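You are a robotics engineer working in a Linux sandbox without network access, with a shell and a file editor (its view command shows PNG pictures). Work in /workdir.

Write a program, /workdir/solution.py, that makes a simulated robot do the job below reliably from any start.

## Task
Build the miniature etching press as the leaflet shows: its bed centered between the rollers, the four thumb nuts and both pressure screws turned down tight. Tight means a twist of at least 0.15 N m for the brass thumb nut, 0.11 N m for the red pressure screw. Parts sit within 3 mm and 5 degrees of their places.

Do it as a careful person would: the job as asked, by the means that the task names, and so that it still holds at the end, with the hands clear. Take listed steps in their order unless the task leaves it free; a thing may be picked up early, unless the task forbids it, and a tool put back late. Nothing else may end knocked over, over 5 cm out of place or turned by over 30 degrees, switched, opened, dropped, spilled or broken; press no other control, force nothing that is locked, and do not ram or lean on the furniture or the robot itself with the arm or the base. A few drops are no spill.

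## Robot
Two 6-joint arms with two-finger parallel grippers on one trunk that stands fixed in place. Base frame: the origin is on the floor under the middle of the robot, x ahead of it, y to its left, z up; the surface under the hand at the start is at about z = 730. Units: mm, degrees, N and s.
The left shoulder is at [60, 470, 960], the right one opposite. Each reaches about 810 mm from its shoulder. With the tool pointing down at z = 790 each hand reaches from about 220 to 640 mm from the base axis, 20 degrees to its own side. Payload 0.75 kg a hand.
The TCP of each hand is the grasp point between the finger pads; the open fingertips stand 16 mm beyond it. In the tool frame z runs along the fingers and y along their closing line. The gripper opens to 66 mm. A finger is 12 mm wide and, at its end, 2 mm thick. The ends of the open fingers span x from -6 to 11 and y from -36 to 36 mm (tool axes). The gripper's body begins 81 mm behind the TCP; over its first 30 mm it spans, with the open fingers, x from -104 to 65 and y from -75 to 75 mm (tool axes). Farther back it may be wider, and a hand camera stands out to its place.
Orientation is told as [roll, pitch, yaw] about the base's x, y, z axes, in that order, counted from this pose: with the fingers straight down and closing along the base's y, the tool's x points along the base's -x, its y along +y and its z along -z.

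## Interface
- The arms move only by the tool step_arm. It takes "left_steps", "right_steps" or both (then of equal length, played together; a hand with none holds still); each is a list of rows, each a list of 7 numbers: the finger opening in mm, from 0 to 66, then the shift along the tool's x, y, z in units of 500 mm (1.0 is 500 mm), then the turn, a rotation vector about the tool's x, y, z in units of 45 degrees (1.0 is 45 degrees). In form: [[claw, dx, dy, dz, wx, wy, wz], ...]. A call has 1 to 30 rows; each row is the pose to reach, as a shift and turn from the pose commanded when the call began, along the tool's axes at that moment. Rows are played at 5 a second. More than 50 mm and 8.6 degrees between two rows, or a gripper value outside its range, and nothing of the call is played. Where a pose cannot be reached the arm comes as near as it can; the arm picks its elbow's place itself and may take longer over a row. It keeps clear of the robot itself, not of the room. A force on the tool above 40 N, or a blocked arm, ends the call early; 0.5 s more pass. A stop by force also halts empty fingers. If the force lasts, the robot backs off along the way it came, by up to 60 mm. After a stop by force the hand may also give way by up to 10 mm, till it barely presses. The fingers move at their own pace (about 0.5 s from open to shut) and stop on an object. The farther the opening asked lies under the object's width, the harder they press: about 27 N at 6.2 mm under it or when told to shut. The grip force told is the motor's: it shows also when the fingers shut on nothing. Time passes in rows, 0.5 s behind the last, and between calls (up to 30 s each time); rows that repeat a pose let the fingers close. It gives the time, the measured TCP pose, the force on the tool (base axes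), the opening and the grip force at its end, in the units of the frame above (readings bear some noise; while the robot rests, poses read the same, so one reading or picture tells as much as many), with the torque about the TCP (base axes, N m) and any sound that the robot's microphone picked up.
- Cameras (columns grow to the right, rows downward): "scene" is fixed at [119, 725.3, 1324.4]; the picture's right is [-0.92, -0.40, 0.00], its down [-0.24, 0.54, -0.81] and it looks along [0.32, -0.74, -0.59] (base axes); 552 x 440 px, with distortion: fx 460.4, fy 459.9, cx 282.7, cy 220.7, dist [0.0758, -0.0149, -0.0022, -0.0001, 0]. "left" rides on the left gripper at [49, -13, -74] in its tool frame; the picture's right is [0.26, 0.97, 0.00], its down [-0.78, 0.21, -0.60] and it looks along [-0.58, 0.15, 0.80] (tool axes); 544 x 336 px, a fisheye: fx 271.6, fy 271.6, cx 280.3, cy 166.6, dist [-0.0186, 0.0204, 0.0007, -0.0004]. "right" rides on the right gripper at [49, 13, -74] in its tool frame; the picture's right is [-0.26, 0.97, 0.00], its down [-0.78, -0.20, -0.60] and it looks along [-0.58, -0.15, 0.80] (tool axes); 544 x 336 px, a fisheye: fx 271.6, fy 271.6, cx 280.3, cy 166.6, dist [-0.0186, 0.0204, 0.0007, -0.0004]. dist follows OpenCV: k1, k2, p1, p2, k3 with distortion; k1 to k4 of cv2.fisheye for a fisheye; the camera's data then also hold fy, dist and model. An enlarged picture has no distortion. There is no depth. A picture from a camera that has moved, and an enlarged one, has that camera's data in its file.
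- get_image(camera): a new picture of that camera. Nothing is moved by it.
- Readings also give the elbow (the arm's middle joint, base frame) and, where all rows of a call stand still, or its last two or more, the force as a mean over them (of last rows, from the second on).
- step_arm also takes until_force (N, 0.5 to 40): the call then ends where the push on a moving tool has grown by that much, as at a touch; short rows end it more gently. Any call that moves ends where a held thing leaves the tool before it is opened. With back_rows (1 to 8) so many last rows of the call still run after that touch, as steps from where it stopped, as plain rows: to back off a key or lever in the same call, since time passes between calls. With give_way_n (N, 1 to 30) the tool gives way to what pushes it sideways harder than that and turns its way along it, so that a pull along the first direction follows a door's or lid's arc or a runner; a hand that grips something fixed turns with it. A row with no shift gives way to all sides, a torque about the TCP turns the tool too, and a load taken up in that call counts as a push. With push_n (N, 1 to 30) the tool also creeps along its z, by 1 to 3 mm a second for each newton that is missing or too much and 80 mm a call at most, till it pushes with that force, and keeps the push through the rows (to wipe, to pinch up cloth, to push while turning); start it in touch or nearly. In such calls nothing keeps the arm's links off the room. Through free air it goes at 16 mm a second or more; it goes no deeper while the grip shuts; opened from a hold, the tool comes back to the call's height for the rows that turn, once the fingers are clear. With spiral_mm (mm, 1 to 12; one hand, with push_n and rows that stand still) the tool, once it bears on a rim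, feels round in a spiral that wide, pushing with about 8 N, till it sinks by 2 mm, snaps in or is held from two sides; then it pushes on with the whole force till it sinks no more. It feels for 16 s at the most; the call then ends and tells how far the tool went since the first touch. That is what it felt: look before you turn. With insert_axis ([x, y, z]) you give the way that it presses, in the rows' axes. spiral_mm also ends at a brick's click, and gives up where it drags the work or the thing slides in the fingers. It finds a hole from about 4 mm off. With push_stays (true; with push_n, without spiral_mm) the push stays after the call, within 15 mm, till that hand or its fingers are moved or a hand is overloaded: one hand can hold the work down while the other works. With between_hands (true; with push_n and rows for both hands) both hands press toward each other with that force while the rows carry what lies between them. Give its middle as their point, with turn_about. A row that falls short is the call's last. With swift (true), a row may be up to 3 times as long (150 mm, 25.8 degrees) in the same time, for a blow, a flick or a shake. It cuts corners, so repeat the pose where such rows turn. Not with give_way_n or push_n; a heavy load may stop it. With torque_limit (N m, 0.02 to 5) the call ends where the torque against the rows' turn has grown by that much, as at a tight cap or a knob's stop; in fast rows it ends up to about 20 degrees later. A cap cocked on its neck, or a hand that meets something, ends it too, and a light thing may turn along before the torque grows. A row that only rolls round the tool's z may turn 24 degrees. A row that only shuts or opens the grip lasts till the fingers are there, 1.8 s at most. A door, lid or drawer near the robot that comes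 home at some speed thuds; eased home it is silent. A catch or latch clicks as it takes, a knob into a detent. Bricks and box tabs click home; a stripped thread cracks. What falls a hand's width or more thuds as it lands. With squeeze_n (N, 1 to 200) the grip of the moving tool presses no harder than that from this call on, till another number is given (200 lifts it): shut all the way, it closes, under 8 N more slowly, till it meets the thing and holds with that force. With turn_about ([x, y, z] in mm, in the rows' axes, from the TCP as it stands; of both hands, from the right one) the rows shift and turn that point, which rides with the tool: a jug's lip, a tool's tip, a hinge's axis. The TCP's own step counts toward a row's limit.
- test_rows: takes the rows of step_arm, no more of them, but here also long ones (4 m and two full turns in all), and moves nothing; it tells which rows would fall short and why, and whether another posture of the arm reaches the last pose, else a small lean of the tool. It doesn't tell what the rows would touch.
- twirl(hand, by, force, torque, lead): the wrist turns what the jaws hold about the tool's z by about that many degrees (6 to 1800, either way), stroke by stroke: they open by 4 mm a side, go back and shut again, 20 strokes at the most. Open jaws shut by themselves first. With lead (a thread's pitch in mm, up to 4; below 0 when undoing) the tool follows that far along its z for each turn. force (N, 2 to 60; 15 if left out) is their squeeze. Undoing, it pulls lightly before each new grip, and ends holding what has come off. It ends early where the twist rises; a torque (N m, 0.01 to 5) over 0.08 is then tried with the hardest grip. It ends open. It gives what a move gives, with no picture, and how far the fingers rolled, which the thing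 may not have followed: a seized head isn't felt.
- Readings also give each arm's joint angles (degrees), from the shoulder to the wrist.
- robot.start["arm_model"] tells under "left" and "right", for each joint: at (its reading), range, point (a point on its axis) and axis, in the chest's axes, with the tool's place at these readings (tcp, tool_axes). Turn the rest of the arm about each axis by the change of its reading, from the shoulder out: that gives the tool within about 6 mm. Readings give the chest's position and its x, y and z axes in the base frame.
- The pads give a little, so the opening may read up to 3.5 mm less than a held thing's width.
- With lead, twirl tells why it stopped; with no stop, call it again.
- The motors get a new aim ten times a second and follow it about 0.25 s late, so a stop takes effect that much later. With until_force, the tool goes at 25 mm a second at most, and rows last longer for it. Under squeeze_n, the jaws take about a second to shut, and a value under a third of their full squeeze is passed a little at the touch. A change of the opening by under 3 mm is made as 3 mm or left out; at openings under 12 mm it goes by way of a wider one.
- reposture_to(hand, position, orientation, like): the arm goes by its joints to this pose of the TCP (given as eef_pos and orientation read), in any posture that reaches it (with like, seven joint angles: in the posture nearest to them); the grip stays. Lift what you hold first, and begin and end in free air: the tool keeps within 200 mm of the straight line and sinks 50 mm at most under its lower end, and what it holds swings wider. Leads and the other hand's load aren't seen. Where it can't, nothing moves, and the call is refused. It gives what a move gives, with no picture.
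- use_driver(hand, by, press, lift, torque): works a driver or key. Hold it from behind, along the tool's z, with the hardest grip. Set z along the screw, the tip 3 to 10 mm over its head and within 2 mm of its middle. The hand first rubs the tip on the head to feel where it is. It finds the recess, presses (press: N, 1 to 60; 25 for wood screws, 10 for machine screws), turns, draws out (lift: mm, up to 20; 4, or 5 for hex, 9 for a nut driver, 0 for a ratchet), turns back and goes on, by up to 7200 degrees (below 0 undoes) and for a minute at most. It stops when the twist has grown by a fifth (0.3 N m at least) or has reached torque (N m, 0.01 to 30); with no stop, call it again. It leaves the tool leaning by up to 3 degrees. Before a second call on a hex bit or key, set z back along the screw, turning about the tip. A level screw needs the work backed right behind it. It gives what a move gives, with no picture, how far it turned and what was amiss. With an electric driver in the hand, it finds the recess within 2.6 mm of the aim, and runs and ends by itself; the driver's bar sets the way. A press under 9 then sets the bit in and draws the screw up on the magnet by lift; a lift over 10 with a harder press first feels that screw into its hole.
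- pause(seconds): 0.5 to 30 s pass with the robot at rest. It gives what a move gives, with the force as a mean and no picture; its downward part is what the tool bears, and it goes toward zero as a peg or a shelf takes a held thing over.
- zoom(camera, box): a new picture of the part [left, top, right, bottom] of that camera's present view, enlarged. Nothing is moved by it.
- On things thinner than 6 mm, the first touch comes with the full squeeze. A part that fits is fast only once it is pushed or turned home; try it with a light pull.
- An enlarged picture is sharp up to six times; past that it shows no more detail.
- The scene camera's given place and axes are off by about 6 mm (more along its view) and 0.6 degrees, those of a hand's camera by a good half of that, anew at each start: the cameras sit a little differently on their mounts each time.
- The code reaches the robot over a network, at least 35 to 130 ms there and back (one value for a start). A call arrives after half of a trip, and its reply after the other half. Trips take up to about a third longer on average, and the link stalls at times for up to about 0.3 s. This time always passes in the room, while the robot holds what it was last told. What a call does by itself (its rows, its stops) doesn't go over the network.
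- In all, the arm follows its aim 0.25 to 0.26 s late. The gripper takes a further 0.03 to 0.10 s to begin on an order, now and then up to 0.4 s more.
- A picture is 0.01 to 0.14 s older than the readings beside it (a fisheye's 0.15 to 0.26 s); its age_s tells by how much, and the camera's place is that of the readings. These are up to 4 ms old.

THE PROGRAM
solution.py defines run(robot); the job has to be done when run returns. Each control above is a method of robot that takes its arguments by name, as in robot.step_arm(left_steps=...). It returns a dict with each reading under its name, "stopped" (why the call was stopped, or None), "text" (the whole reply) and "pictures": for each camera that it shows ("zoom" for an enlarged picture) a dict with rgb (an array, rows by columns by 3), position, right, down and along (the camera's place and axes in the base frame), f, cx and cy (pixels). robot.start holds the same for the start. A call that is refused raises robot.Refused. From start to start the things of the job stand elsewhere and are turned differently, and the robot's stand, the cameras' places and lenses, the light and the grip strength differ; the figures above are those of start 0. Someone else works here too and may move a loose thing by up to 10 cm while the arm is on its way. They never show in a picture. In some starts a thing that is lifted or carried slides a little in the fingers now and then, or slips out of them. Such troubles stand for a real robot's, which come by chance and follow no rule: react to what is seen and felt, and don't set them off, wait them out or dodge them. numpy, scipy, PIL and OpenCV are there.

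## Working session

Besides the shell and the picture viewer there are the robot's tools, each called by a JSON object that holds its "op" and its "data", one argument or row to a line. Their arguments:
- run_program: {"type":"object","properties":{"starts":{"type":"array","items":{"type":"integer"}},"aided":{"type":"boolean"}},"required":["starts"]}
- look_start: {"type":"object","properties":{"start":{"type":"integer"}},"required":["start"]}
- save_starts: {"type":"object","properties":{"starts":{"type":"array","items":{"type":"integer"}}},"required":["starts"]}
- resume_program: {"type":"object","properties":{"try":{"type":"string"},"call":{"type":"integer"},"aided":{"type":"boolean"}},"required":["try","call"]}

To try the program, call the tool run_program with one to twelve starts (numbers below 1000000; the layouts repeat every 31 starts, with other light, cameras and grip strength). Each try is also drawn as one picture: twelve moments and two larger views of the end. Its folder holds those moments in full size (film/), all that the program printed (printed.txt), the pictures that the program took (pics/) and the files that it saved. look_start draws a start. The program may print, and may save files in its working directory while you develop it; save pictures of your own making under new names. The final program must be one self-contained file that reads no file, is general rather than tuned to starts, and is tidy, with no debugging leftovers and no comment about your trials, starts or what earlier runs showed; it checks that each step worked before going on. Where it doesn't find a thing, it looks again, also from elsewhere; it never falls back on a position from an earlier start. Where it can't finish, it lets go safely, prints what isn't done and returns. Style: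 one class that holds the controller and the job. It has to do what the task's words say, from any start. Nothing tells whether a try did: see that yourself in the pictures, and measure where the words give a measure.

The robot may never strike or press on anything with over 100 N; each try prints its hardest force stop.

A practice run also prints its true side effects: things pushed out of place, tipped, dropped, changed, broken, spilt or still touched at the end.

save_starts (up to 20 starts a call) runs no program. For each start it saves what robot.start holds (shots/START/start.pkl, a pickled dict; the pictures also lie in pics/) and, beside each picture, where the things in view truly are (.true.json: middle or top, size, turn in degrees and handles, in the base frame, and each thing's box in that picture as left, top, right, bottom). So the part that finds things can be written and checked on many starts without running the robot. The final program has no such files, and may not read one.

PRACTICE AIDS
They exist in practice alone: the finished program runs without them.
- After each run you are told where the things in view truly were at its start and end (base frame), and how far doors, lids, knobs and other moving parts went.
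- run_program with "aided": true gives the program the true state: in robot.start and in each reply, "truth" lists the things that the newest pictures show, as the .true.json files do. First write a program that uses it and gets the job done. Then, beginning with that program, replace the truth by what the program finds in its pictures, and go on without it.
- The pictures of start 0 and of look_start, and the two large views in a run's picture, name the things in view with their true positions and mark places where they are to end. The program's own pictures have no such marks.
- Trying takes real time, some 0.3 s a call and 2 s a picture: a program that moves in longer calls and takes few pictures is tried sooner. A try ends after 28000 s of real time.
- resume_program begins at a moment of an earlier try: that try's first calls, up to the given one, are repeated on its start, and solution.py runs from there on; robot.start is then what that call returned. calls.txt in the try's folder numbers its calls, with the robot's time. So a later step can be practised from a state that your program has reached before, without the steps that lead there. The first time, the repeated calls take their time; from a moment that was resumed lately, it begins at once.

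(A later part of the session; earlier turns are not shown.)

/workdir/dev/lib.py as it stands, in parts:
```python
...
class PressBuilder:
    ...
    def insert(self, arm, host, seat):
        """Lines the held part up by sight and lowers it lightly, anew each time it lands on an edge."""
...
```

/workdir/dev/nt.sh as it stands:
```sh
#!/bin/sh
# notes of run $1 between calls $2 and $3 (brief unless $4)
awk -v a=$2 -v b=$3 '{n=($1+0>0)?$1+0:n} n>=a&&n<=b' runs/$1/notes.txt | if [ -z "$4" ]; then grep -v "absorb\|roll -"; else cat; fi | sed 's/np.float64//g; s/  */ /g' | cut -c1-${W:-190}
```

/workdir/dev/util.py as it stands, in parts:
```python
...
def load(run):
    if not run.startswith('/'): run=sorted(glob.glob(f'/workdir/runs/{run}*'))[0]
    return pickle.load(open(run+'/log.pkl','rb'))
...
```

```bash
cd /workdir && python3 - <<'E'
import sys; sys.path.insert(0,'/workdir/dev')
from util import *
np.set_printoptions(precision=1,suppress=True,linewidth=200)
L=load('042_start37')
for a,b in ((452,469),(495,512),(535,552),(715,731),(762,778)):
    p0=None
    for n,name,kw,d,c in L:
        if a<=n<=b and name=='step_arm':
            h='left' if 'left_steps' in kw else 'right'
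            p=np.array(d[h+'_eef_pos']); cm=c['arms'][h]['command'][:3,3]
            if p0 is None: p0=p;c0=cm
            print(n,h[0],'pos',p-p0,'cmd',cm-c0,'ori',d[h+'_orientation'],'F',d[h+'_ft_force'])
    print()
E
```

```text
452 l pos [0. 0. 0.] cmd [0. 0. 0.] ori [-2.1, -1.1, -83.5] F [4.3, -4.8, 7.1]
454 l pos [0. 0. 0.] cmd [0. 0. 0.] ori [-2.1, -1.1, -83.5] F [-3.6, 7.5, 4.9]
455 l pos [-0.1 -0.5 -0.2] cmd [ 1.7 -1.   0. ] ori [-2.1, -1.0, -83.5] F [-5.6, 11.5, 4.5]
456 l pos [ 0.5 -1.4 -0.3] cmd [ 3.5 -2.   0. ] ori [-2.1, -0.9, -83.5] F [-6.6, 11.5, 5.0]
457 l pos [ 1.2 -2.8 -0.1] cmd [ 5.3 -2.8  0. ] ori [-2.2, -0.9, -83.5] F [-5.4, 11.6, 4.9]
458 l pos [ 1.3 -3.  -0.1] cmd [ 7.2 -3.3  0. ] ori [-2.2, -0.9, -83.5] F [-7.3, 11.3, 5.9]
459 l pos [ 1.3 -3.1 -0.1] cmd [ 9.2 -2.7  0. ] ori [-2.2, -0.9, -83.5] F [-5.7, 7.7, 5.6]
460 l pos [ 1.5 -3.5 -0.2] cmd [11.  -1.9  0. ] ori [-2.2, -0.9, -83.8] F [-6.7, 12.0, 5.8]
461 l pos [ 1.6 -3.5 -0.2] cmd [12.8 -1.1  0. ] ori [-2.2, -1.0, -84.0] F [-6.6, 8.1, 5.4]
462 l pos [ 1.7 -3.5 -0.2] cmd [14.5 -0.   0. ] ori [-2.3, -1.0, -84.1] F [-7.5, 9.7, 4.3]
463 l pos [ 1.8 -3.5 -0.2] cmd [16.1  1.2  0. ] ori [-2.3, -1.0, -84.2] F [-5.9, 7.1, 5.6]
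464 l pos [ 2.  -3.5 -0.1] cmd [17.7  2.4  0. ] ori [-2.4, -1.1, -84.4] F [-5.7, 3.7, 6.2]
465 l pos [ 2.2 -3.5  0. ] cmd [19.3  3.6  0. ] ori [-2.4, -1.1, -84.5] F [-4.4, -0.7, 5.7]
466 l pos [ 2.2 -3.7  0. ] cmd [20.8  5.   0. ] ori [-2.4, -1.2, -84.5] F [4.7, -8.2, 0.1]
467 l pos [ 2.  -3.2  0.1] cmd [ 8.6 -6.2 10.8] ori [-2.4, -1.1, -84.5] F [-2.9, 4.9, -1.8]
468 l pos [ 2.5 -4.2  0. ] cmd [ 8.6 -6.2 10.8] ori [-2.3, -1.3, -84.5] F [2.4, -5.4, -1.2]
469 l pos [ 2.9 -5.9 41.4] cmd [ 8.6 -6.2 10.8] ori [-2.4, -1.4, -84.8] F [0.3, -0.7, -4.0]

495 l pos [0. 0. 0.] cmd [0. 0. 0.] ori [-2.5, -0.7, -83.6] F [0.0, 0.5, 2.8]
497 l pos [0. 0. 0.] cmd [0. 0. 0.] ori [-2.5, -0.7, -83.6] F [-1.4, 1.7, 3.4]
498 l pos [0. 0. 0.] cmd [1.5 1.4 0. ] ori [-2.5, -0.7, -83.8] F [-0.4, -1.9, 2.4]
499 l pos [-0.1  0.   0. ] cmd [2.9 2.7 0. ] ori [-2.5, -0.7, -83.9] F [-0.4, -0.8, 3.1]
500 l pos [0. 0. 0.] cmd [4.4 4.1 0. ] ori [-2.5, -0.8, -84.1] F [1.0, -3.7, 6.5]
501 l pos [-0.1  0.1  0. ] cmd [5.9 5.4 0. ] ori [-2.5, -0.9, -84.3] F [3.6, -10.6, 5.6]
502 l pos [-0.2  0.3  0. ] cmd [7.4 6.8 0. ] ori [-2.4, -1.1, -84.5] F [4.9, -12.6, 5.5]
503 l pos [-0.1  0.7  0. ] cmd [8.9 8.1 0. ] ori [-2.5, -1.2, -84.7] F [4.1, -12.4, 5.4]
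504 l pos [0.  0.8 0.1] cmd [10.4  9.3  0. ] ori [-2.6, -1.2, -84.8] F [3.2, -10.1, 4.7]
505 l pos [-0.1  1.7  0.1] cmd [12.1 10.4  0. ] ori [-2.6, -1.2, -84.9] F [2.7, -11.2, 4.0]
506 l pos [-0.1  1.8  0.1] cmd [13.8 11.4  0. ] ori [-2.6, -1.2, -84.9] F [0.4, -6.3, 3.5]
507 l pos [4.  4.8 0.3] cmd [15.8 11.8  0. ] ori [-2.8, -0.9, -84.6] F [-3.6, 1.7, 3.0]
508 l pos [4.  4.9 0.3] cmd [17.8 12.   0. ] ori [-2.8, -0.9, -84.6] F [-5.8, 5.8, 3.4]
509 l pos [4.  4.8 0.4] cmd [16.6 10.4  0. ] ori [-2.8, -0.9, -84.6] F [0.8, -1.2, 1.7]
510 l pos [4.2 4.3 0.4] cmd [ 9.4  2.1 10.4] ori [-2.7, -1.0, -84.6] F [-0.2, 0.1, -2.9]
511 l pos [3.5 4.3 0.2] cmd [ 9.4  2.1 10.4] ori [-2.9, -1.1, -84.5] F [-0.5, 1.0, -2.0]
512 l pos [ 3.6  3.  41.5] cmd [ 9.4  2.1 10.4] ori [-3.0, -1.2, -84.8] F [0.8, -1.7, -3.3]

535 l pos [0. 0. 0.] cmd [0. 0. 0.] ori [-2.7, -2.1, -83.7] F [0.3, -0.4, 3.5]
537 l pos [0. 0. 0.] cmd [0. 0. 0.] ori [-2.7, -2.1, -83.6] F [-3.1, 9.3, 3.3]
538 l pos [-0.2 -0.1 -0.1] cmd [-0.9 -1.8  0. ] ori [-2.9, -1.8, -83.4] F [-5.5, 12.3, 5.3]
539 l pos [ 0.1 -0.6 -0.2] cmd [-1.8 -3.6  0. ] ori [-2.9, -1.7, -83.3] F [-5.0, 13.0, 4.9]
540 l pos [-0.1 -2.4 -0.3] cmd [-2.6 -5.4  0. ] ori [-2.9, -1.6, -83.3] F [-5.4, 12.2, 5.7]
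541 l pos [-0.1 -2.6 -0.3] cmd [-3.6 -7.1  0. ] ori [-2.9, -1.6, -83.2] F [-4.4, 13.1, 5.9]
542 l pos [-0.2 -2.8 -0.3] cmd [-4.8 -7.7  0. ] ori [-2.8, -1.6, -83.1] F [-3.8, 11.8, 4.9]
543 l pos [-0.4 -2.9 -0.3] cmd [-6.1 -8.2  0. ] ori [-2.8, -1.6, -83.0] F [-4.1, 11.5, 4.4]
544 l pos [-0.7 -3.5 -0.1] cmd [-7.2 -8.4  0. ] ori [-2.7, -1.6, -83.0] F [0.6, 4.8, 4.9]
545 l pos [-1.2 -4.4 -0.2] cmd [-8.2 -8.5  0. ] ori [-2.6, -1.8, -83.0] F [2.2, 1.2, 5.5]
546 l pos [-1.2 -4.4 -0.2] cmd [-9.  -7.9  0. ] ori [-2.6, -1.9, -83.0] F [6.1, -7.4, 5.9]
547 l pos [-1.3 -4.3 -0.2] cmd [-9.1 -6.5  0. ] ori [-2.4, -2.3, -83.0] F [7.3, -8.4, 6.3]
548 l pos [-2.3 -3.9 -0.2] cmd [-9.3 -5.   0. ] ori [-2.3, -2.4, -83.0] F [7.6, -10.3, 5.2]
549 l pos [-1.8 -4.5 -0.1] cmd [-9.3 -3.5  0. ] ori [-2.2, -2.7, -83.0] F [3.2, -4.8, 0.5]
550 l pos [-1.9 -4.  -0.1] cmd [ 3.1 -6.6 10.9] ori [-2.2, -2.6, -83.1] F [-1.6, 3.8, -1.4]
551 l pos [-2.5 -4.6 -0.1] cmd [ 3.1 -6.6 10.9] ori [-2.4, -2.6, -83.0] F [-3.6, 5.3, -0.6]
552 l pos [-2.6 -5.  40.9] cmd [ 3.1 -6.6 10.9] ori [-2.4, -2.9, -83.3] F [0.0, 0.7, -3.9]

715 l pos [0. 0. 0.] cmd [0. 0. 0.] ori [-2.4, -2.6, -84.2] F [-4.0, 6.6, 1.7]
717 l pos [0. 0. 0.] cmd [0. 0. 0.] ori [-2.5, -2.5, -84.2] F [-4.7, 10.6, 3.7]
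718 l pos [ 0.7 -1.  -0.3] cmd [ 0.2 -1.9  0. ] ori [-2.6, -2.3, -84.1] F [-5.5, 11.0, 4.0]
719 l pos [ 0.8 -1.3 -0.3] cmd [ 0.3 -3.8  0. ] ori [-2.6, -2.3, -84.0] F [-5.6, 13.1, 5.6]
720 l pos [ 0.7 -2.5 -0.2] cmd [-0.1 -4.8  0. ] ori [-2.6, -2.3, -83.9] F [-5.4, 11.3, 6.4]
721 l pos [ 0.7 -2.6 -0.2] cmd [-0.8 -5.5  0. ] ori [-2.6, -2.3, -83.9] F [0.1, 4.1, 5.9]
722 l pos [ 0.7 -2.7 -0.2] cmd [-1.4 -4.8  0. ] ori [-2.5, -2.3, -83.9] F [2.3, -2.1, 7.2]
723 l pos [ 0.7 -2.7 -0.2] cmd [-2.  -3.9  0. ] ori [-2.5, -2.5, -83.9] F [4.7, -4.9, 8.2]
724 l pos [ 0.7 -2.6 -0.2] cmd [-2.5 -3.1  0. ] ori [-2.3, -2.8, -83.8] F [6.5, -6.4, 8.0]
725 l pos [ 0.6 -2.5 -0.2] cmd [-3.  -2.2  0. ] ori [-2.2, -3.1, -83.8] F [6.1, -9.5, 6.3]
726 l pos [ 0.6 -2.4 -0.1] cmd [-3.5 -1.4  0. ] ori [-2.1, -3.2, -83.8] F [7.5, -9.4, 5.6]
727 l pos [ 0.4 -2.2 -0.1] cmd [-3.9 -0.4  0. ] ori [-2.1, -3.3, -83.8] F [6.7, -9.9, 5.2]
728 l pos [ 0.8 -3.   0. ] cmd [-4.4  0.4  0. ] ori [-2.0, -3.6, -83.8] F [3.4, -7.2, 1.8]
729 l pos [ 0.9 -2.9 -0.1] cmd [ 5.4 -4.6 11.1] ori [-1.9, -3.6, -83.8] F [0.5, -0.2, -0.7]
730 l pos [ 0.9 -2.4 -0.1] cmd [ 5.4 -4.6 11.1] ori [-1.9, -3.5, -83.8] F [-1.5, 2.5, -0.8]
731 l pos [ 0.5 -2.1 40.2] cmd [ 5.4 -4.6 11.1] ori [-2.0, -3.6, -84.1] F [0.9, -1.2, -5.3]

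762 l pos [0. 0. 0.] cmd [0. 0. 0.] ori [-2.0, -0.7, -84.2] F [-1.5, 4.0, 1.7]
764 l pos [0. 0. 0.] cmd [0. 0. 0.] ori [-2.0, -0.8, -84.2] F [5.7, -9.0, 5.6]
765 l pos [0.  0.1 0. ] cmd [0.3 2.  0. ] ori [-1.9, -0.9, -84.2] F [5.9, -9.5, 5.0]
766 l pos [-0.6  1.  -0.2] cmd [0.5 4.  0. ] ori [-1.9, -1.1, -84.2] F [5.9, -11.2, 3.1]
767 l pos [-0.7  1.7 -0.1] cmd [0.8 6.  0. ] ori [-1.9, -1.1, -84.2] F [5.5, -10.4, 3.5]
768 l pos [-1.2  2.4  0. ] cmd [1.6 7.3 0. ] ori [-1.9, -1.1, -84.2] F [5.7, -10.7, 3.8]
769 l pos [-1.3  2.5  0. ] cmd [2.6 8.  0. ] ori [-1.9, -1.1, -84.3] F [1.0, -1.8, 2.2]
770 l pos [-1.3  3.3 -0.1] cmd [4. 8. 0.] ori [-2.1, -1.0, -84.4] F [-2.8, 4.1, 2.3]
771 l pos [-1.3  3.3 -0.1] cmd [5.5 7.8 0. ] ori [-2.1, -0.8, -84.5] F [-5.4, 7.7, 1.7]
772 l pos [-1.   3.  -0.2] cmd [7.  6.9 0. ] ori [-2.3, -0.4, -84.5] F [-6.6, 10.3, 4.8]
773 l pos [-0.4  2.3 -0.2] cmd [8.5 5.9 0. ] ori [-2.3, -0.4, -84.6] F [-7.5, 11.8, 4.4]
774 l pos [ 0.2  1.7 -0.1] cmd [9.7 5.  0. ] ori [-2.3, -0.4, -84.6] F [-8.2, 11.3, 4.8]
775 l pos [0.8 0.9 0.1] cmd [10.7  4.8  0. ] ori [-2.2, -0.7, -84.6] F [4.8, -8.7, 2.5]
776 l pos [0.8 1.  0.8] cmd [ 5.3 -0.1  9.4] ori [-2.3, -0.6, -84.6] F [-2.3, 5.1, -0.5]
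777 l pos [0.6 1.2 1.7] cmd [ 5.3 -0.1  9.4] ori [-2.3, -0.5, -84.6] F [-2.5, 6.5, 0.0]
778 l pos [ 0.2  0.8 42.5] cmd [ 5.3 -0.1  9.4] ori [-2.3, -0.6, -84.8] F [1.3, -1.2, -4.5]
```

```bash
cd /workdir && grep -E "seated -?[0-9] (plain|bed)|-- slide|-- press" runs/042_*/notes.txt | sed 's/runs.042_start//; s/.notes.txt//; s/  */ /g' | cut -c1-120; grep -E "FAILED" runs/042_start3[1-9]/notes.txt runs/042_start4[34]/notes.txt | sed 's/runs.042_start//; s/.notes.txt//' | cut -c1-200
```

```text
31:399 seated 1 bed [ 0.57 -0.03 1.44] 0.8 TRUE [-0. 0. 46.]
31:437 seated 1 plain roller [-1.43 -0.5 -0.8 ] 0.4 TRUE [-2. 0.1 63. ]
31:482 seated 1 plain roller [-0.51 0.76 -3.8 ] 1.5 TRUE [-2. 0.1 63. ]
31:592 seated 1 bed [0.4 0.06 0.06] 0.5 TRUE [-0. 0. 46.]
33:333 seated 1 bed [ 0.19 -0.52 -0.22] 0.7 TRUE [ 1. 0.1 47. ]
33:372 seated 1 plain roller [0.37 0.94 0.06] 1.0 TRUE [ 0.9 1.1 64. ]
33:428 seated 1 plain roller [-0.31 0.43 1.78] 0.1 TRUE [ 0.9 1.1 64. ]
33:541 seated 1 bed [ 0.56 -0.07 -0.05] 0.3 TRUE [ 1. 0.1 47. ]
34:391 seated 1 bed [ 0.59 0.37 -1.5 ] 0.6 TRUE [ 0. -0. 46.]
34:425 seated 1 plain roller [-1.33 0.12 -0.35] 0.9 TRUE [-1. -0.1 63. ]
34:466 seated 1 plain roller [-0.79 0.91 -2.99] 1.2 TRUE [-1. -0.1 63. ]
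34:505 -- press upper bearing [ 0.19 42.24 70.65]
34:611 seated 1 bed [-0.51 0.34 0.12] 0.6 TRUE [ 0. -0. 46.]
35:358 seated 1 bed [-0.39 -0.7 -0.65] 0.8 TRUE [-1.1 -0.9 47. ]
35:404 seated 1 plain roller [ 0.05 0.24 -0.53] 1.0 TRUE [ 0. -0. 64.]
35:446 seated 1 plain roller [ 0.67 1.24 -2.84] 0.8 TRUE [ 0. -0. 64.]
35:585 seated 1 bed [-0.63 -0.72 0.29] 0.2 TRUE [-1. 0.1 47. ]
37:392 seated 1 bed [-0.72 -0.47 -1.5 ] 0.5 TRUE [-0. -1. 46.]
37:433 seated -2 plain roller [-3.32 1.87 -1.44] 0.3 TRUE [-4. 1.1 62. ]
37:435 -- slide plain roller [-3.32 1.87 -1.44]
37:476 seated -2 plain roller [-2.09 -1.31 1.19] 1.3 TRUE [-2.1 -2.9 62. ]
37:481 -- slide plain roller [-2.09 -1.31 1.19]
37:519 seated -2 plain roller [1.24 3. 0.84] 1.3 TRUE [ 1.1 2. 63. ]
37:521 -- slide plain roller [1.24 3. 0.84]
37:567 seated -2 plain roller [-1.07 -2.57 1.22] 1.4 TRUE [-1.1 -3. 63. ]
37:658 -- slide plain roller [-1.07 -2.57 1.22]
37:696 seated -2 plain roller [0.38 2.04 1.22] 1.1 TRUE [ 0. 1. 63.]
37:701 -- slide plain roller [0.38 2.04 1.22]
37:746 seated -2 plain roller [ 0.22 -1.85 0.98] 1.0 TRUE [-0.1 -2. 63. ]
37:748 -- slide plain roller [ 0.22 -1.85 0.98]
37:780 seated 1 plain roller [-0.02 -0.38 -0.43] 1.0 TRUE [-1. -1. 63.]
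37:819 seated 1 plain roller [-0.32 -0.44 -0.49] 1.2 TRUE [-1. -1. 63.]
37:928 seated 1 bed [-0.34 -0.17 0.07] 0.6 TRUE [-1. -1. 46.]
38:350 seated 1 bed [-0.74 -0.95 0.02] 0.4 TRUE [ 0. -1. 46.]
38:387 seated 1 plain roller [0.65 0.22 0.18] 0.7 TRUE [ 1. 0. 63.]
38:456 seated 1 plain roller [ 0.48 -0.21 1.47] 0.7 TRUE [ 1. 0. 63.]
38:601 seated 1 bed [-1.02 -0.53 -0.04] 0.6 TRUE [ 0. -1. 46.]
39:425 seated 1 bed [-0.45 -0.02 -0.32] 0.8 TRUE [ 0. 0. 47.]
39:461 seated 1 plain roller [-0.27 -0.38 -0.41] 0.3 TRUE [ 0. 0. 64.]
39:512 seated 1 plain roller [ 0.26 0.21 -2.92] 0.2 TRUE [ 0. 0. 64.]
39:666 seated 1 bed [-0.17 -0.22 0.09] 0.3 TRUE [ 0. 0. 47.]
40:534 seated 1 bed [-0.06 -0.68 -0.19] 0.3 TRUE [ 0. -0. 46.]
40:583 seated 1 plain roller [ 1.46 0.09 -0.79] 0.8 TRUE [ 1.1 0.9 63. ]
40:628 seated 1 plain roller [ 1.74 0.42 -2.97] 1.6 TRUE [ 1.1 0.9 63. ]
40:768 seated 1 bed [ 0.1 -0.53 0.14] 0.3 TRUE [ 0. -0. 46.]
41:634 seated 1 bed [-1.09 -0.08 0.54] 0.5 TRUE [-1. -0.1 46. ]
41:671 seated 1 plain roller [-2.84 0.71 0. ] 1.3 TRUE [-2.1 0.9 63. ]
41:722 -- press upper bearing [ 0.21 -41.99 72.86]
41:744 seated -2 plain roller [-1.63 1.16 -0.71] 1.5 TRUE [-1.1 0.9 63. ]
41:744 -- slide plain roller [-1.63 1.16 -0.71]
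41:768 seated 1 plain roller [-0.68 0.73 -0.51] 1.1 TRUE [-0. 0. 63.]
41:928 seated 1 bed [-1.06 -0.13 0.34] 0.3 TRUE [-1. -0.1 46. ]
42:385 seated 1 bed [ 0.22 -0.81 0.2 ] 0.4 TRUE [ 1.1 -0.9 46. ]
42:435 seated -2 plain roller [-2.28 2.7 -0.69] 0.3 TRUE [-2.1 1.9 63. ]
42:437 -- slide plain roller [-2.28 2.7 -0.69]
42:470 seated 1 plain roller [-1.15 -0.8 -0.28] 1.3 TRUE [-0.9 -1.1 63. ]
42:512 seated 1 plain roller [-1.18 -0.06 -0.57] 0.4 TRUE [-0.9 -1.1 63. ]
42:627 seated 1 bed [ 0.46 -0.7 -0.05] 0.9 TRUE [ 1.1 -0.9 46. ]
43:386 seated 1 bed [-0.25 -0.29 -0.5 ] 0.4 TRUE [ 0.1 -1. 47. ]
43:420 seated 1 plain roller [ 0.44 0.03 -0.17] 0.3 TRUE [ 0.9 1.1 64. ]
43:470 seated -1 plain roller [-0.29 1.65 2.2 ] 1.0 TRUE [ 0.9 1.1 64. ]
43:470 -- slide plain roller [-0.29 1.65 2.2 ]
43:495 seated 1 plain roller [ 0.15 -0.7 -0.76] 1.0 TRUE [ 1. 0.1 64. ]
43:612 seated 1 bed [-0.5 -0.29 0.7 ] 0.6 TRUE [ 0.1 -1. 47. ]
44:429 seated 1 bed [ 0.01 0.49 -0.36] 0.5 TRUE [-0.1 1. 47. ]
44:468 seated 1 plain roller [ 0.81 0.28 -0.27] 0.8 TRUE [-0.1 1. 64. ]
44:522 seated 1 plain roller [ 0.35 1.31 -1.57] 0.9 TRUE [-0.1 1. 64. ]
44:639 seated 1 bed [-0.28 0.63 -0.26] 0.5 TRUE [-0.1 1. 47. ]
34:503 !!!! FAILED RuntimeError("the upper bearing isn't down in its place") t 605.8 ['lay', 'confirm']
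34:722 !!!! FAILED RuntimeError('the thumb nut is not where it was') t 926.1 ['screw_on', 'fetch', 'take', 'take', 'grip', 'close_in']
34:788 !!!! FAILED RuntimeError('the thumb nut is not where it was') t 1052.0 ['screw_on', 'turn_down', 'wind_back', 'reach_head', 'close_in']
35:124 !!!! FAILED RuntimeError('a pose was out of reach') t 135.9 ['place_frame', 'bring_frame', 'move_frame', 'move_frame', 'drive', 'play', 'follow']
35:668 !!!! FAILED RuntimeError('there is no room for the fingers') t 939.2 ['screw_on', 'fetch', 'take', 'take', 'grip', 'close_in']
35:873 !!!! FAILED RuntimeError('there is no room for the fingers') t 1299.0 ['screw_on', 'fetch', 'take', 'take', 'grip', 'close_in']
37:433 !!!! FAILED RuntimeError("the plain roller isn't down in its place") t 546.5 ['lay', 'confirm']
37:476 !!!! FAILED RuntimeError("the plain roller isn't down in its place") t 585.6 ['lay', 'confirm']
37:519 !!!! FAILED RuntimeError("the plain roller isn't down in its place") t 623.5 ['lay', 'confirm']
37:567 !!!! FAILED RuntimeError("the plain roller isn't down in its place") t 665.1 ['lay', 'confirm']
37:696 !!!! FAILED RuntimeError("the plain roller isn't down in its place") t 780.0 ['lay', 'confirm']
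37:746 !!!! FAILED RuntimeError("the plain roller isn't down in its place") t 824.4 ['lay', 'confirm']
38:614 !!!! FAILED RuntimeError('the thumb nut is not where it was') t 793.3 ['screw_on', 'fetch', 'take', 'take', 'grip', 'close_in']
38:708 !!!! FAILED RuntimeError('the thumb nut is not where it was') t 951.3 ['screw_on', 'turn_down', 'wind_back', 'reach_head', 'close_in']
39:213 !!!! FAILED RuntimeError('stopped in row 4 (right hand): the held thing left the tool; the commanded pose is now the measured one') t 264.7 ['place_frame', 'bring_frame', 'relay', 'put_aside', 
43:94 !!!! FAILED RuntimeError('there is no room for the fingers') t 90.0 ['place_frame', 'bring_frame', 'relay', 'take', 'take', 'grip', 'close_in']
43:127 !!!! FAILED RuntimeError('there is no room for the fingers') t 132.6 ['place_frame', 'bring_frame', 'relay', 'take', 'take', 'grip', 'close_in']
43:196 !!!! FAILED RuntimeError('a pose was out of reach') t 231.2 ['place_frame', 'bring_frame', 'move_frame', 'move_frame', 'drive', 'play', 'follow']
43:228 !!!! FAILED RuntimeError('the lower bearing is not where it was') t 279.8 ['lay', 'fetch', 'take', 'take', 'grip', 'close_in']
44:1075 !!!! FAILED RuntimeError("the pressure screw isn't down in its place") t 1645.3 ['screw_on', 'confirm']
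44:1190 !!!! FAILED RuntimeError("the pressure screw doesn't go in") t 1816.3 ['screw_on', 'insert', 'insert']
```

```bash
cd /workdir && grep -E "tighten" runs/042_*/notes.txt | sed 's/runs.042_start//; s/.notes.txt//; s/  */ /g; s/idle \[[^]]*\]//' | awk '{printf "%s | ", substr($0,1,110); if (NR%2==0) print ""}' | sed 's/tighten //g; s/thumb //g; s/pressure //g'
```

```text
31:664 True nut 0  [0.05 0.01 0.16 0.21 0.23] | 31:744 True nut 0  [0.05 0.23 0.32 0.36] | 
31:808 False nut 0  [ 0.13 0.05 -0.03] | 31:820 False nut 0  [0.17 0.15 0.06] | 
31:832 True nut 0  [0.2 0.14 0. ] | 31:907 False nut 0  [0.17 0.18 0.11] | 
31:919 False nut 0  [0.12 0.18 0.03] | 31:931 True nut 0  [0.23 0.25 0.08] | 
31:1008 True screw 21.1  [0.23 0.12 0.21] | 31:1090 True screw 21.1  [0.21 0.25 0.17] | 
33:648 True nut 0  [0.3 0.41 0.34] | 33:726 False nut 0  [ 0.17 0.15 -0.04] | 
33:738 True nut 0  [0.29 0.07 0.13] | 33:817 True nut 0  [0.04 0.22 0.27 0.33] | 
33:879 True nut 0  [0.24 0.15 0.08] | 33:939 True screw 21.1  [0.26 0.22 0.14] | 
33:1004 True screw 21.1  [0.21 0.24 0.23] | 34:711 True nut 0  [0.16 0.05 0.24] | 
34:815 False nut 0  [ 0.23 -0.08 -0.01] | 34:841 True nut 0  [0.27 0.23 0.01] | 
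34:901 True nut 0  [0.28 0.03 0.07] | 34:958 True nut 0  [0.11 0.23 0.25] | 
34:1017 True screw 21.1  [0.22 0.23 0.22] | 34:1091 True screw 21.1  [0.22 0.26 0.23] | 
35:659 True nut 0  [0.25 0.22 0.16] | 35:772 True nut 0  [0.31 0.25 0.19] | 
35:866 True nut 0  [0.19 0.2 0.07] | 35:970 True nut 0  [0.02 0.34 0.39 0.31] | 
35:1034 True screw 21.1  [0.12 0.08 0.17] | 35:1129 True screw 21.1  [0.17 0.17 0.15] | 
37:998 False nut 0  [0.23 0.06 0.08] | 37:1021 True nut 0  [0.33 0.31 0.21] | 
37:1119 False nut 0  [0.13 0.01 0.14] | 37:1131 True nut 0  [0.23 0.17 0.01] | 
37:1191 True nut 0  [-0.02 0.06 0.22 0.11 0.43] | 37:1282 True nut 0  [0.26 0.23 0.05] | 
37:1343 True screw 21.1  [0.22 0.28 0.25] | 37:1417 True screw 21.1  [0.28 0.34 0.31] | 
38:739 True nut 0  [0.06 0.21 0.33 0.33] | 38:818 False nut 0  [ 0.09 -0.07 0.23] | 
38:831 True nut 0  [-0.03 0.19 0.2 0.22] | 38:911 True nut 0  [0.06 0.22 0.28 0.24] | 
38:971 False nut 0  [0.14 0.11 0.05] | 38:983 False nut 0  [ 0.19 -0.02 0.03] | 
38:1007 True nut 0  [0.27 0.11 0.09] | 38:1071 True screw 21.1  [0.26 0.25 0.18] | 
38:1152 True screw 21.1  [0.15 0.22 0.17] | 39:746 True nut 0  [0.21 0.32 0.27] | 
39:831 False nut 0  [0.17 0.07 0. ] | 39:843 False nut 0  [ 0.14 -0.08 0.05] | 
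39:866 True nut 0  [0.33 0.06 0.14] | 39:947 True nut 0  [0.36 0.3 0.2 ] | 
39:1008 True nut 0  [0.18 0.26 0.31] | 39:1069 True screw 21.1  [0.15 0.18 0.1 ] | 
39:1136 True screw 21.1  [0.29 0.2 0.11] | 40:851 True nut 0  [-0.13 0.21 0.3 0.28] | 
40:913 True nut 0  [0.3 0.29 0.29] | 40:972 True nut 0  [0.29 0.28 0.22] | 
40:1029 False nut 0  [0.11 0.04 0.04] | 40:1043 True nut 0  [-0.06 -0.04 0.14 0.19 0.19] | 
40:1103 True screw 21.1  [0.23 0.18 0.22] | 41:1013 True nut 0  [0.31 0.38 0.33] | 
41:1094 True nut 0  [0.09 0.29 0.31] | 42:720 True nut 0  [0.28 0.18 0.12] | 
43:680 True nut 0  [0.34 0.32 0.23] | 43:757 True nut 0  [0.05 0.23 0.37 0.28] | 
43:831 True nut 0  [0.21 0.22 0.12] | 43:889 False nut 0  [0.08 0.03 0.23] | 
43:901 True nut 0  [0.1 0.08 0.25] | 43:961 True screw 21.1  [0.21 0.21 0.12] | 
43:1041 True screw 21.1  [0.2 0.21 0.19] | 44:710 False nut 0  [ 0.1 0.15 -0. ] | 
44:734 True nut 0  [0.25 0.08 0.11] | 44:832 True nut 0  [ 0.06 -0.05 0.19 0.3 0.24] | 
44:920 True nut 0  [0.07 0.12 0.3 0.38] | 44:984 True nut 0  [0.05 0.38 0.37 0.26] | 
44:1060 True screw 21.1  [0.19 0.24 0.32] | 44:1100 True screw 21.1  [0.22 0.16 0.2 ] | 
44:1255 True screw 21.1  [0.12 0.22 0.24] | 
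```

```bash
cd /workdir && W=170 dev/nt.sh 042_start44 1040 1235 | grep -v "rise\| see \|roll 6" | head -120
```

```text
1041 see_seated True s0.64 pressure screw [ 0.73 -41.91 105.45] tilt 0.5
1042 roll 299 op 21 () 0.08 t 1594 tip [ 0.86 -43.35 116.24] left 2 F [0.5, 0.7, 0.1] Mz 0.16 w 24.6 19.5 
1044 see_seated True s0.66 pressure screw [ 0.82 -41.43 105.02] tilt 0.7
1045 roll 298 op 21 () 0.08 t 1603 tip [ 0.89 -42.47 115.84] left 1 F [0.6, 2.1, -0.1] Mz 0.15 w 24.6 19.8 
1047 see_seated True s0.66 pressure screw [ 0.99 -42.43 103.8 ] tilt 1.1
1048 roll 299 op 21 () 0.08 t 1614 tip [ 0.86 -42.38 115.93] left 1 F [-1.9, 1.2, 0.0] Mz 0.11 w 24.6 19.9 
1050 see_seated True s0.62 pressure screw [ 0.49 -41.9 102.97] tilt 1.2
1051 roll 299 op 21 () 0.08 t 1620 tip [ 1.15 -42.34 115.97] left 208 F [-0.9, -0.4, 0.0] Mz -0.24 w 24.6 19.8 stopped in row 6 (right hand): the torque grew by the amoun
1053 see_seated True s0.66 pressure screw [ 1.05 -42.11 103.25] tilt 1.3
1060 tighten True pressure screw 21.1 idle [0.1 0.11 0.1 ] [0.19 0.24 0.32]
1063 see_seated True s0.61 pressure screw [ -0.79 -42.03 105.31] tilt 1.5
1067 see_seated True s0.63 pressure screw [ -0.3 -42.66 103.61] tilt 1.2
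1071 see_seated True s0.63 pressure screw [ -0.43 -41.97 104.21] tilt 0.2
1075 see_seated True s0.67 pressure screw [ -0.48 -42.5 104.82] tilt 0.9
1075 seated -2 pressure screw [-0.48 -0.5 3.82] 0.9 TRUE [ -0.1 -42.1 101. ]
1075 !!!! FAILED RuntimeError("the pressure screw isn't down in its place") t 1645.3 ['screw_on', 'confirm']
1081 see_seated True s0.64 pressure screw [ 0.38 -42.42 104.36] tilt 0.4
1083 hop err [-0.86 3.77 2.8 ] [-0.1 -0.83 -0.09] droop [ 0.32 0.28 0.09 -0.01 0.19 0.23]
1085 see_seated True s0.62 pressure screw [ 0.19 -43.12 104.25] tilt 1.7
1086 hop err [ 0.98 -0.31 -1.02] [ 0.03 0.05 -0.14] droop [ 0.25 0.37 0.06 -0.03 0.16 0.09]
1088 see_seated True s0.62 pressure screw [ 0.45 -42.69 104.43] tilt 1.4
1090 sink 11.5 short -0.8 moved [ 0.07 -0.18 -12.28] F [0.6, 1.6, 3.4]
1091 roll 141 op 21 () 0.08 t 1663 tip [ 1.13 -41.62 116.14] left 133 F [-1.5, -0.8, 0.3] Mz -0.16 w 24.4 20.4 stopped in row 3 (right hand): the torque grew by the amoun
1093 see_seated True s0.60 pressure screw [ 0.6 -41.47 103.47] tilt 1.0
1100 tighten True pressure screw 21.1 idle [0.1 0.13 0.07] [0.22 0.16 0.2 ]
1103 see_seated True s0.65 pressure screw [ -0.2 -42.09 103.61] tilt 0.5
1103 seated 1 pressure screw [-0.2 -0.09 2.61] 0.5 TRUE [ -0.1 -42.1 101. ]
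1103 ==== MARK screw_on pressure screw t 1677.2
1103 -- take right pressure screw [ 475.87 -340.81 758. ] cost 0.0 tilt 0 t 1677.2
1108 hop err [3.17 2.09 1.67] [-0.04 -0.93 0.01] droop [ 0.12 0.37 0.15 0.03 -0.04 0.11]
1110 hop err [-0.1 1.4 0.93] [0.02 0.18 0.02] droop [ 0.24 0.39 -0.03 0.02 0.22 0.24]
1112 sink 13.0 short 0.5 moved [ 0.16 -0.29 -12.53] F [1.5, 1.0, 2.8]
1115 held pressure s0.63 n272 change [ 0.92 -0.46 -0.78 -0.41 0.07 -0. ] pos [ 0.19 -0.46 29.76] w 24.4
1115 -- insert right pressure screw [ 0. 42. 101.] t 1695.0
1119 held pressure s0.63 n282 change [-0.15 0.12 0.64 -0.02 0.07 0. ] pos [ 0.34 -0.34 29.12] w 24.4
1121 hop err [-1.29 3.36 0.28] [-0.18 0.71 -0.33] droop [ 0.24 0.48 0.29 0.07 -0.1 -0.1 ]
1122 held pressure s0.62 n281 change [-0.09 -0.01 -0.01 -0.1 0.06 0. ] pos [ 0.43 -0.36 29.13] w 24.4
1124 hop err [0.51 0.6 0.57] [-0. 0.03 0.47] droop [0.23 0.55 0.1 0.08 0. 0.13]
1126 sink 7.6 short 4.2 moved [ 0.59 1.85 -3.36] F [3.0, 8.2, 12.4]
1128 hop err [0.31 0.1 0.86] [ 0.1 -0.08 -0.13] droop [ 0.21 0.6 -0.08 0.11 0.19 0.03]
1129 held pressure s0.62 n289 change [-0.95 0.25 1.53 0.35 0.48 0. ] pos [ 1.38 -0.1 27.6 ] w 24.4
1131 sink 9.6 short -0.5 moved [ 0.1 0.86 -10.04] F [0.6, 1.5, 2.8]
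1133 sink 5.2 short 2.9 moved [-0.28 -0.63 -2.28] F [1.9, 6.0, 13.2]
1135 hop err [-1.07 -1.26 -0.61] [-0.11 0.1 -0.02] droop [ 0.24 0.35 0.44 0.08 -0.15 0.07]
1136 hop err [ 1.34 -1.5 0.49] [-0.12 0.19 -0.11] droop [ 0.15 0.14 0.79 0.05 -0.4 -0.07]
1137 hop err [-1.4 -0.1 -0.84] [ 0. -0.1 -0.01] droop [ 0.22 0.11 0.93 0.04 -0.46 -0.01]
1138 held pressure s0.58 n286 change [ 0.02 0.1 0.02 -0.12 -0.16 0. ] pos [ 1.36 0.01 27.58] w 24.4
1140 hop err [-0. 2.45 0.43] [ 0.04 0.03 -0.01] droop [ 0.27 0.39 0.37 0.06 -0.18 0.03]
1141 hop err [ 0.54 -0.2 -0.36] [ 0.04 0.02 -0.02] droop [ 0.23 0.4 0.38 0.08 -0.21 -0.02]
1143 sink 6.6 short -1.1 moved [ 0.4 1.06 -7.71] F [0.2, 3.3, 1.9]
1146 sink 4.6 short 2.4 moved [-0.4 -0.16 -2.19] F [2.8, 5.6, 12.4]
1148 hop err [0.52 1.25 0.83] [ 0.05 -0.07 0.19] droop [ 0.23 0.6 -0.07 0.09 0.08 0.07]
1149 held pressure s0.59 n278 change [ 0.25 -0.08 -0.16 -0.29 -0.98 -0. ] pos [ 1.11 -0.08 27.75] w 24.4
1151 sink 7.7 short 0.2 moved [-0.08 -0.35 -7.44] F [0.6, 3.3, 6.3]
1152 sink 5.9 short 5.8 moved [ 0.11 -0.08 -0.08] F [2.9, 4.9, 12.5]
1154 hop err [-0.19 0.07 -1.22] [-0. -0.15 0.15] droop [ 0.25 0.69 -0.12 0.07 0.11 0.17]
1155 sink 5.8 short -0.6 moved [ 0.42 -1.05 -6.33] F [-1.4, -0.7, 4.7]
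1156 sink 5.1 short 5.1 moved [ 0.1 0.1 -0. ] F [-1.9, -3.0, 8.8]
1158 hop err [ 0.63 -1.05 -0.02] [ 0.1 -0.15 0.15] droop [ 0.19 0.68 -0.1 0.09 0.19 0.18]
1159 hop err [-0.58 -0.64 2.09] [-0. -0.15 0.06] droop [ 0.21 0.58 -0.12 0.06 0.38 0.24]
1160 held pressure s0.51 n272 change [ 0.24 -0.15 0.07 -0.29 -0.19 -0.01] pos [ 0.87 -0.23 27.67] w 24.4
1162 hop err [0.16 0.34 2.75] [0.16 0.16 0.04] droop [ 0.17 0.52 -0.28 0.17 0.55 0.2 ]
1163 sink 9.8 short 9.1 moved [ 1.07 4.21 -0.61] F [2.2, 6.8, 15.1]
1165 hop err [-0.25 0.71 -1.93] [-0.23 0.15 0.02] droop [ 0.23 0.54 -0.13 0.08 0.27 0.29]
1167 sink 5.1 short 0.3 moved [-0.09 0.04 -4.82] F [1.2, 2.9, 4.3]
1168 sink 6.0 short 5.9 moved [ 0.2 0. -0.09] F [1.6, 3.1, 13.1]
1170 hop err [-0.75 0.51 -1.74] [-0.13 0.15 -0.18] droop [ 0.29 0.53 0.08 0.04 -0.01 0.27]
1171 held pressure s0.44 n256 change [-0.28 0.16 0.06 0.21 0.04 0.01] pos [ 1.16 -0.07 27.62] w 24.4
1173 sink 5.0 short -0.1 moved [ 0.51 0.01 -5.14] F [0.6, 3.4, 4.7]
1174 sink 5.6 short 5.6 moved [ 0.2 0.09 -0. ] F [1.6, 5.0, 12.5]
1176 hop err [1.24 0.08 0.99] [ 0.07 0.01 -0.28] droop [ 0.22 0.58 -0.12 0.07 0.14 0.05]
1177 hop err [-0.56 -0.39 -1.64] [ 0.18 -0.17 0.31] droop [ 0.22 0.65 -0.09 0.13 0.15 0.2 ]
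1178 sink 5.4 short 0.6 moved [ 1. 0.53 -4.81] F [1.4, 3.2, 3.1]
1180 sink 6.3 short 4.8 moved [-0.18 -1.17 -1.41] F [-1.0, -3.3, 12.5]
1182 hop err [ 0.13 -0.01 0.79] [-0.02 -0.19 -0.08] droop [ 0.23 0.71 -0.27 0.09 0.36 0.17]
1183 held pressure s0.52 n274 change [-0.54 0.16 -0.46 0.05 0.59 0.01] pos [ 1.7 0.08 28.08] w 24.4
1185 sink 7.5 short -1.0 moved [ 0.12 -0.72 -8.43] F [-0.1, 1.5, 3.7]
1187 sink 4.7 short 4.7 moved [ 0.1 0.11 -0.08] F [1.7, 3.1, 14.3]
1189 hop err [0.01 1.72 1.65] [-0.2 0.4 -0.14] droop [ 0.28 0.67 -0.36 0.07 0.26 0.15]
1190 hop err [-0.46 -0.95 -1.31] [ 0.03 -0.09 -0.05] droop [ 0.28 0.61 -0.12 0.06 0.13 0.13]
1190 !!!! FAILED RuntimeError("the pressure screw doesn't go in") t 1816.3 ['screw_on', 'insert', 'insert']
1192 -- insert right pressure screw [ 0. 42. 101.] t 1819.7
1195 held pressure s0.60 n280 change [-0.48 0.12 0.07 -0.13 1.05 0.01] pos [ 2.18 0.21 28.01] w 24.4
1197 hop err [-1.73 4.02 2.08] [-0.37 0.8 -0.05] droop [0.29 0.37 0.14 0.14 0.02 0.21]
1198 held pressure s0.52 n197 change [ 0.95 -0.28 -2.36 0.11 0.24 0. ] pos [ 1.27 -0.11 30.39] w 24.4
1200 hop err [ 0.67 -1.52 -2.27] [ 0.07 -0.1 -0.08] droop [ 0.22 0.33 0.43 0.14 -0.18 0.11]
1201 hop err [ 1.66 -0.76 -0.05] [-0.04 -0. -0.07] droop [ 0.13 0.32 0.45 0.12 -0.2 -0.01]
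1202 held pressure s0.64 n260 change [ 0.03 -0.09 -1.23 0.1 0.86 0. ] pos [ 1.26 -0.21 31.61] w 24.4
1204 hop err [-0.81 -0.21 0.01] [ 0.1 -0.08 0.34] droop [ 0.16 0.31 0.48 0.15 -0.15 0.18]
1206 sink 7.0 short -2.7 moved [ 0.71 0.25 -9.75] F [-0.2, 1.3, 3.6]
1209 sink 3.0 short 1.7 moved [ 0.11 -0.17 -1.28] F [3.5, 6.5, 11.8]
1209 inserted [ 0.02 -0.17 8.18 -0.07 -0.02 0. ]
1211 see_seated True s0.67 pressure screw [ -0.15 40.43 107.75] tilt 0.4
1212 roll 300 op 21 () 0.08 t 1852 tip [ 0.07 39.68 114.45] left 1 F [0.4, 1.7, 3.0] Mz 0.13 w 24.4 19.6 
1214 see_seated True s0.67 pressure screw [ 0.13 39.88 107.23] tilt 0.4
1215 roll 299 op 21 () 0.08 t 1860 tip [ 0.03 38.7 113.62] left 1 F [0.1, 0.8, 0.6] Mz 0.14 w 24.6 19.4 
1217 see_seated True s0.70 pressure screw [ -0.19 40.51 106.5 ] tilt 1.1
1218 roll 299 op 21 () 0.08 t 1869 tip [ 0.28 38.92 111.8 ] left 2 F [0.1, -0.5, 0.8] Mz 0.09 w 24.4 18.8 
1220 see_seated True s0.65 pressure screw [ -0.11 41.16 105.32] tilt 0.6
1221 roll 299 op 21 () 0.08 t 1878 tip [ -0.1 38.91 111.21] left 1 F [-0.7, -2.1, -0.3] Mz 0.13 w 24.4 21.1 
1223 see_seated True s0.67 pressure screw [ -0.2 40.94 104.92] tilt 0.6
1224 roll 298 op 21 () 0.08 t 1886 tip [ 0.09 39.12 110.91] left 2 F [-5.6, -10.8, 0.1] Mz 0.11 w 24.4 22.6 
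1226 see_seated True s0.66 pressure screw [ -0.28 39.77 103.6 ] tilt 0.6
1227 roll 299 op 21 () 0.08 t 1896 tip [ -0.06 39.54 110.41] left 1 F [-1.2, 0.5, -0.2] Mz 0.12 w 24.6 20.4 
1229 see_seated True s0.68 pressure screw [ -0.42 40.27 102.59] tilt 1.4
1230 roll 299 op 21 () 0.08 t 1905 tip [ 0.22 38.56 110.29] left 1 F [-4.0, -11.2, 0.2] Mz 0.1 w 24.6 19.5 
1232 see_seated True s0.65 pressure screw [ 0.05 40.16 102.53] tilt 1.4
```

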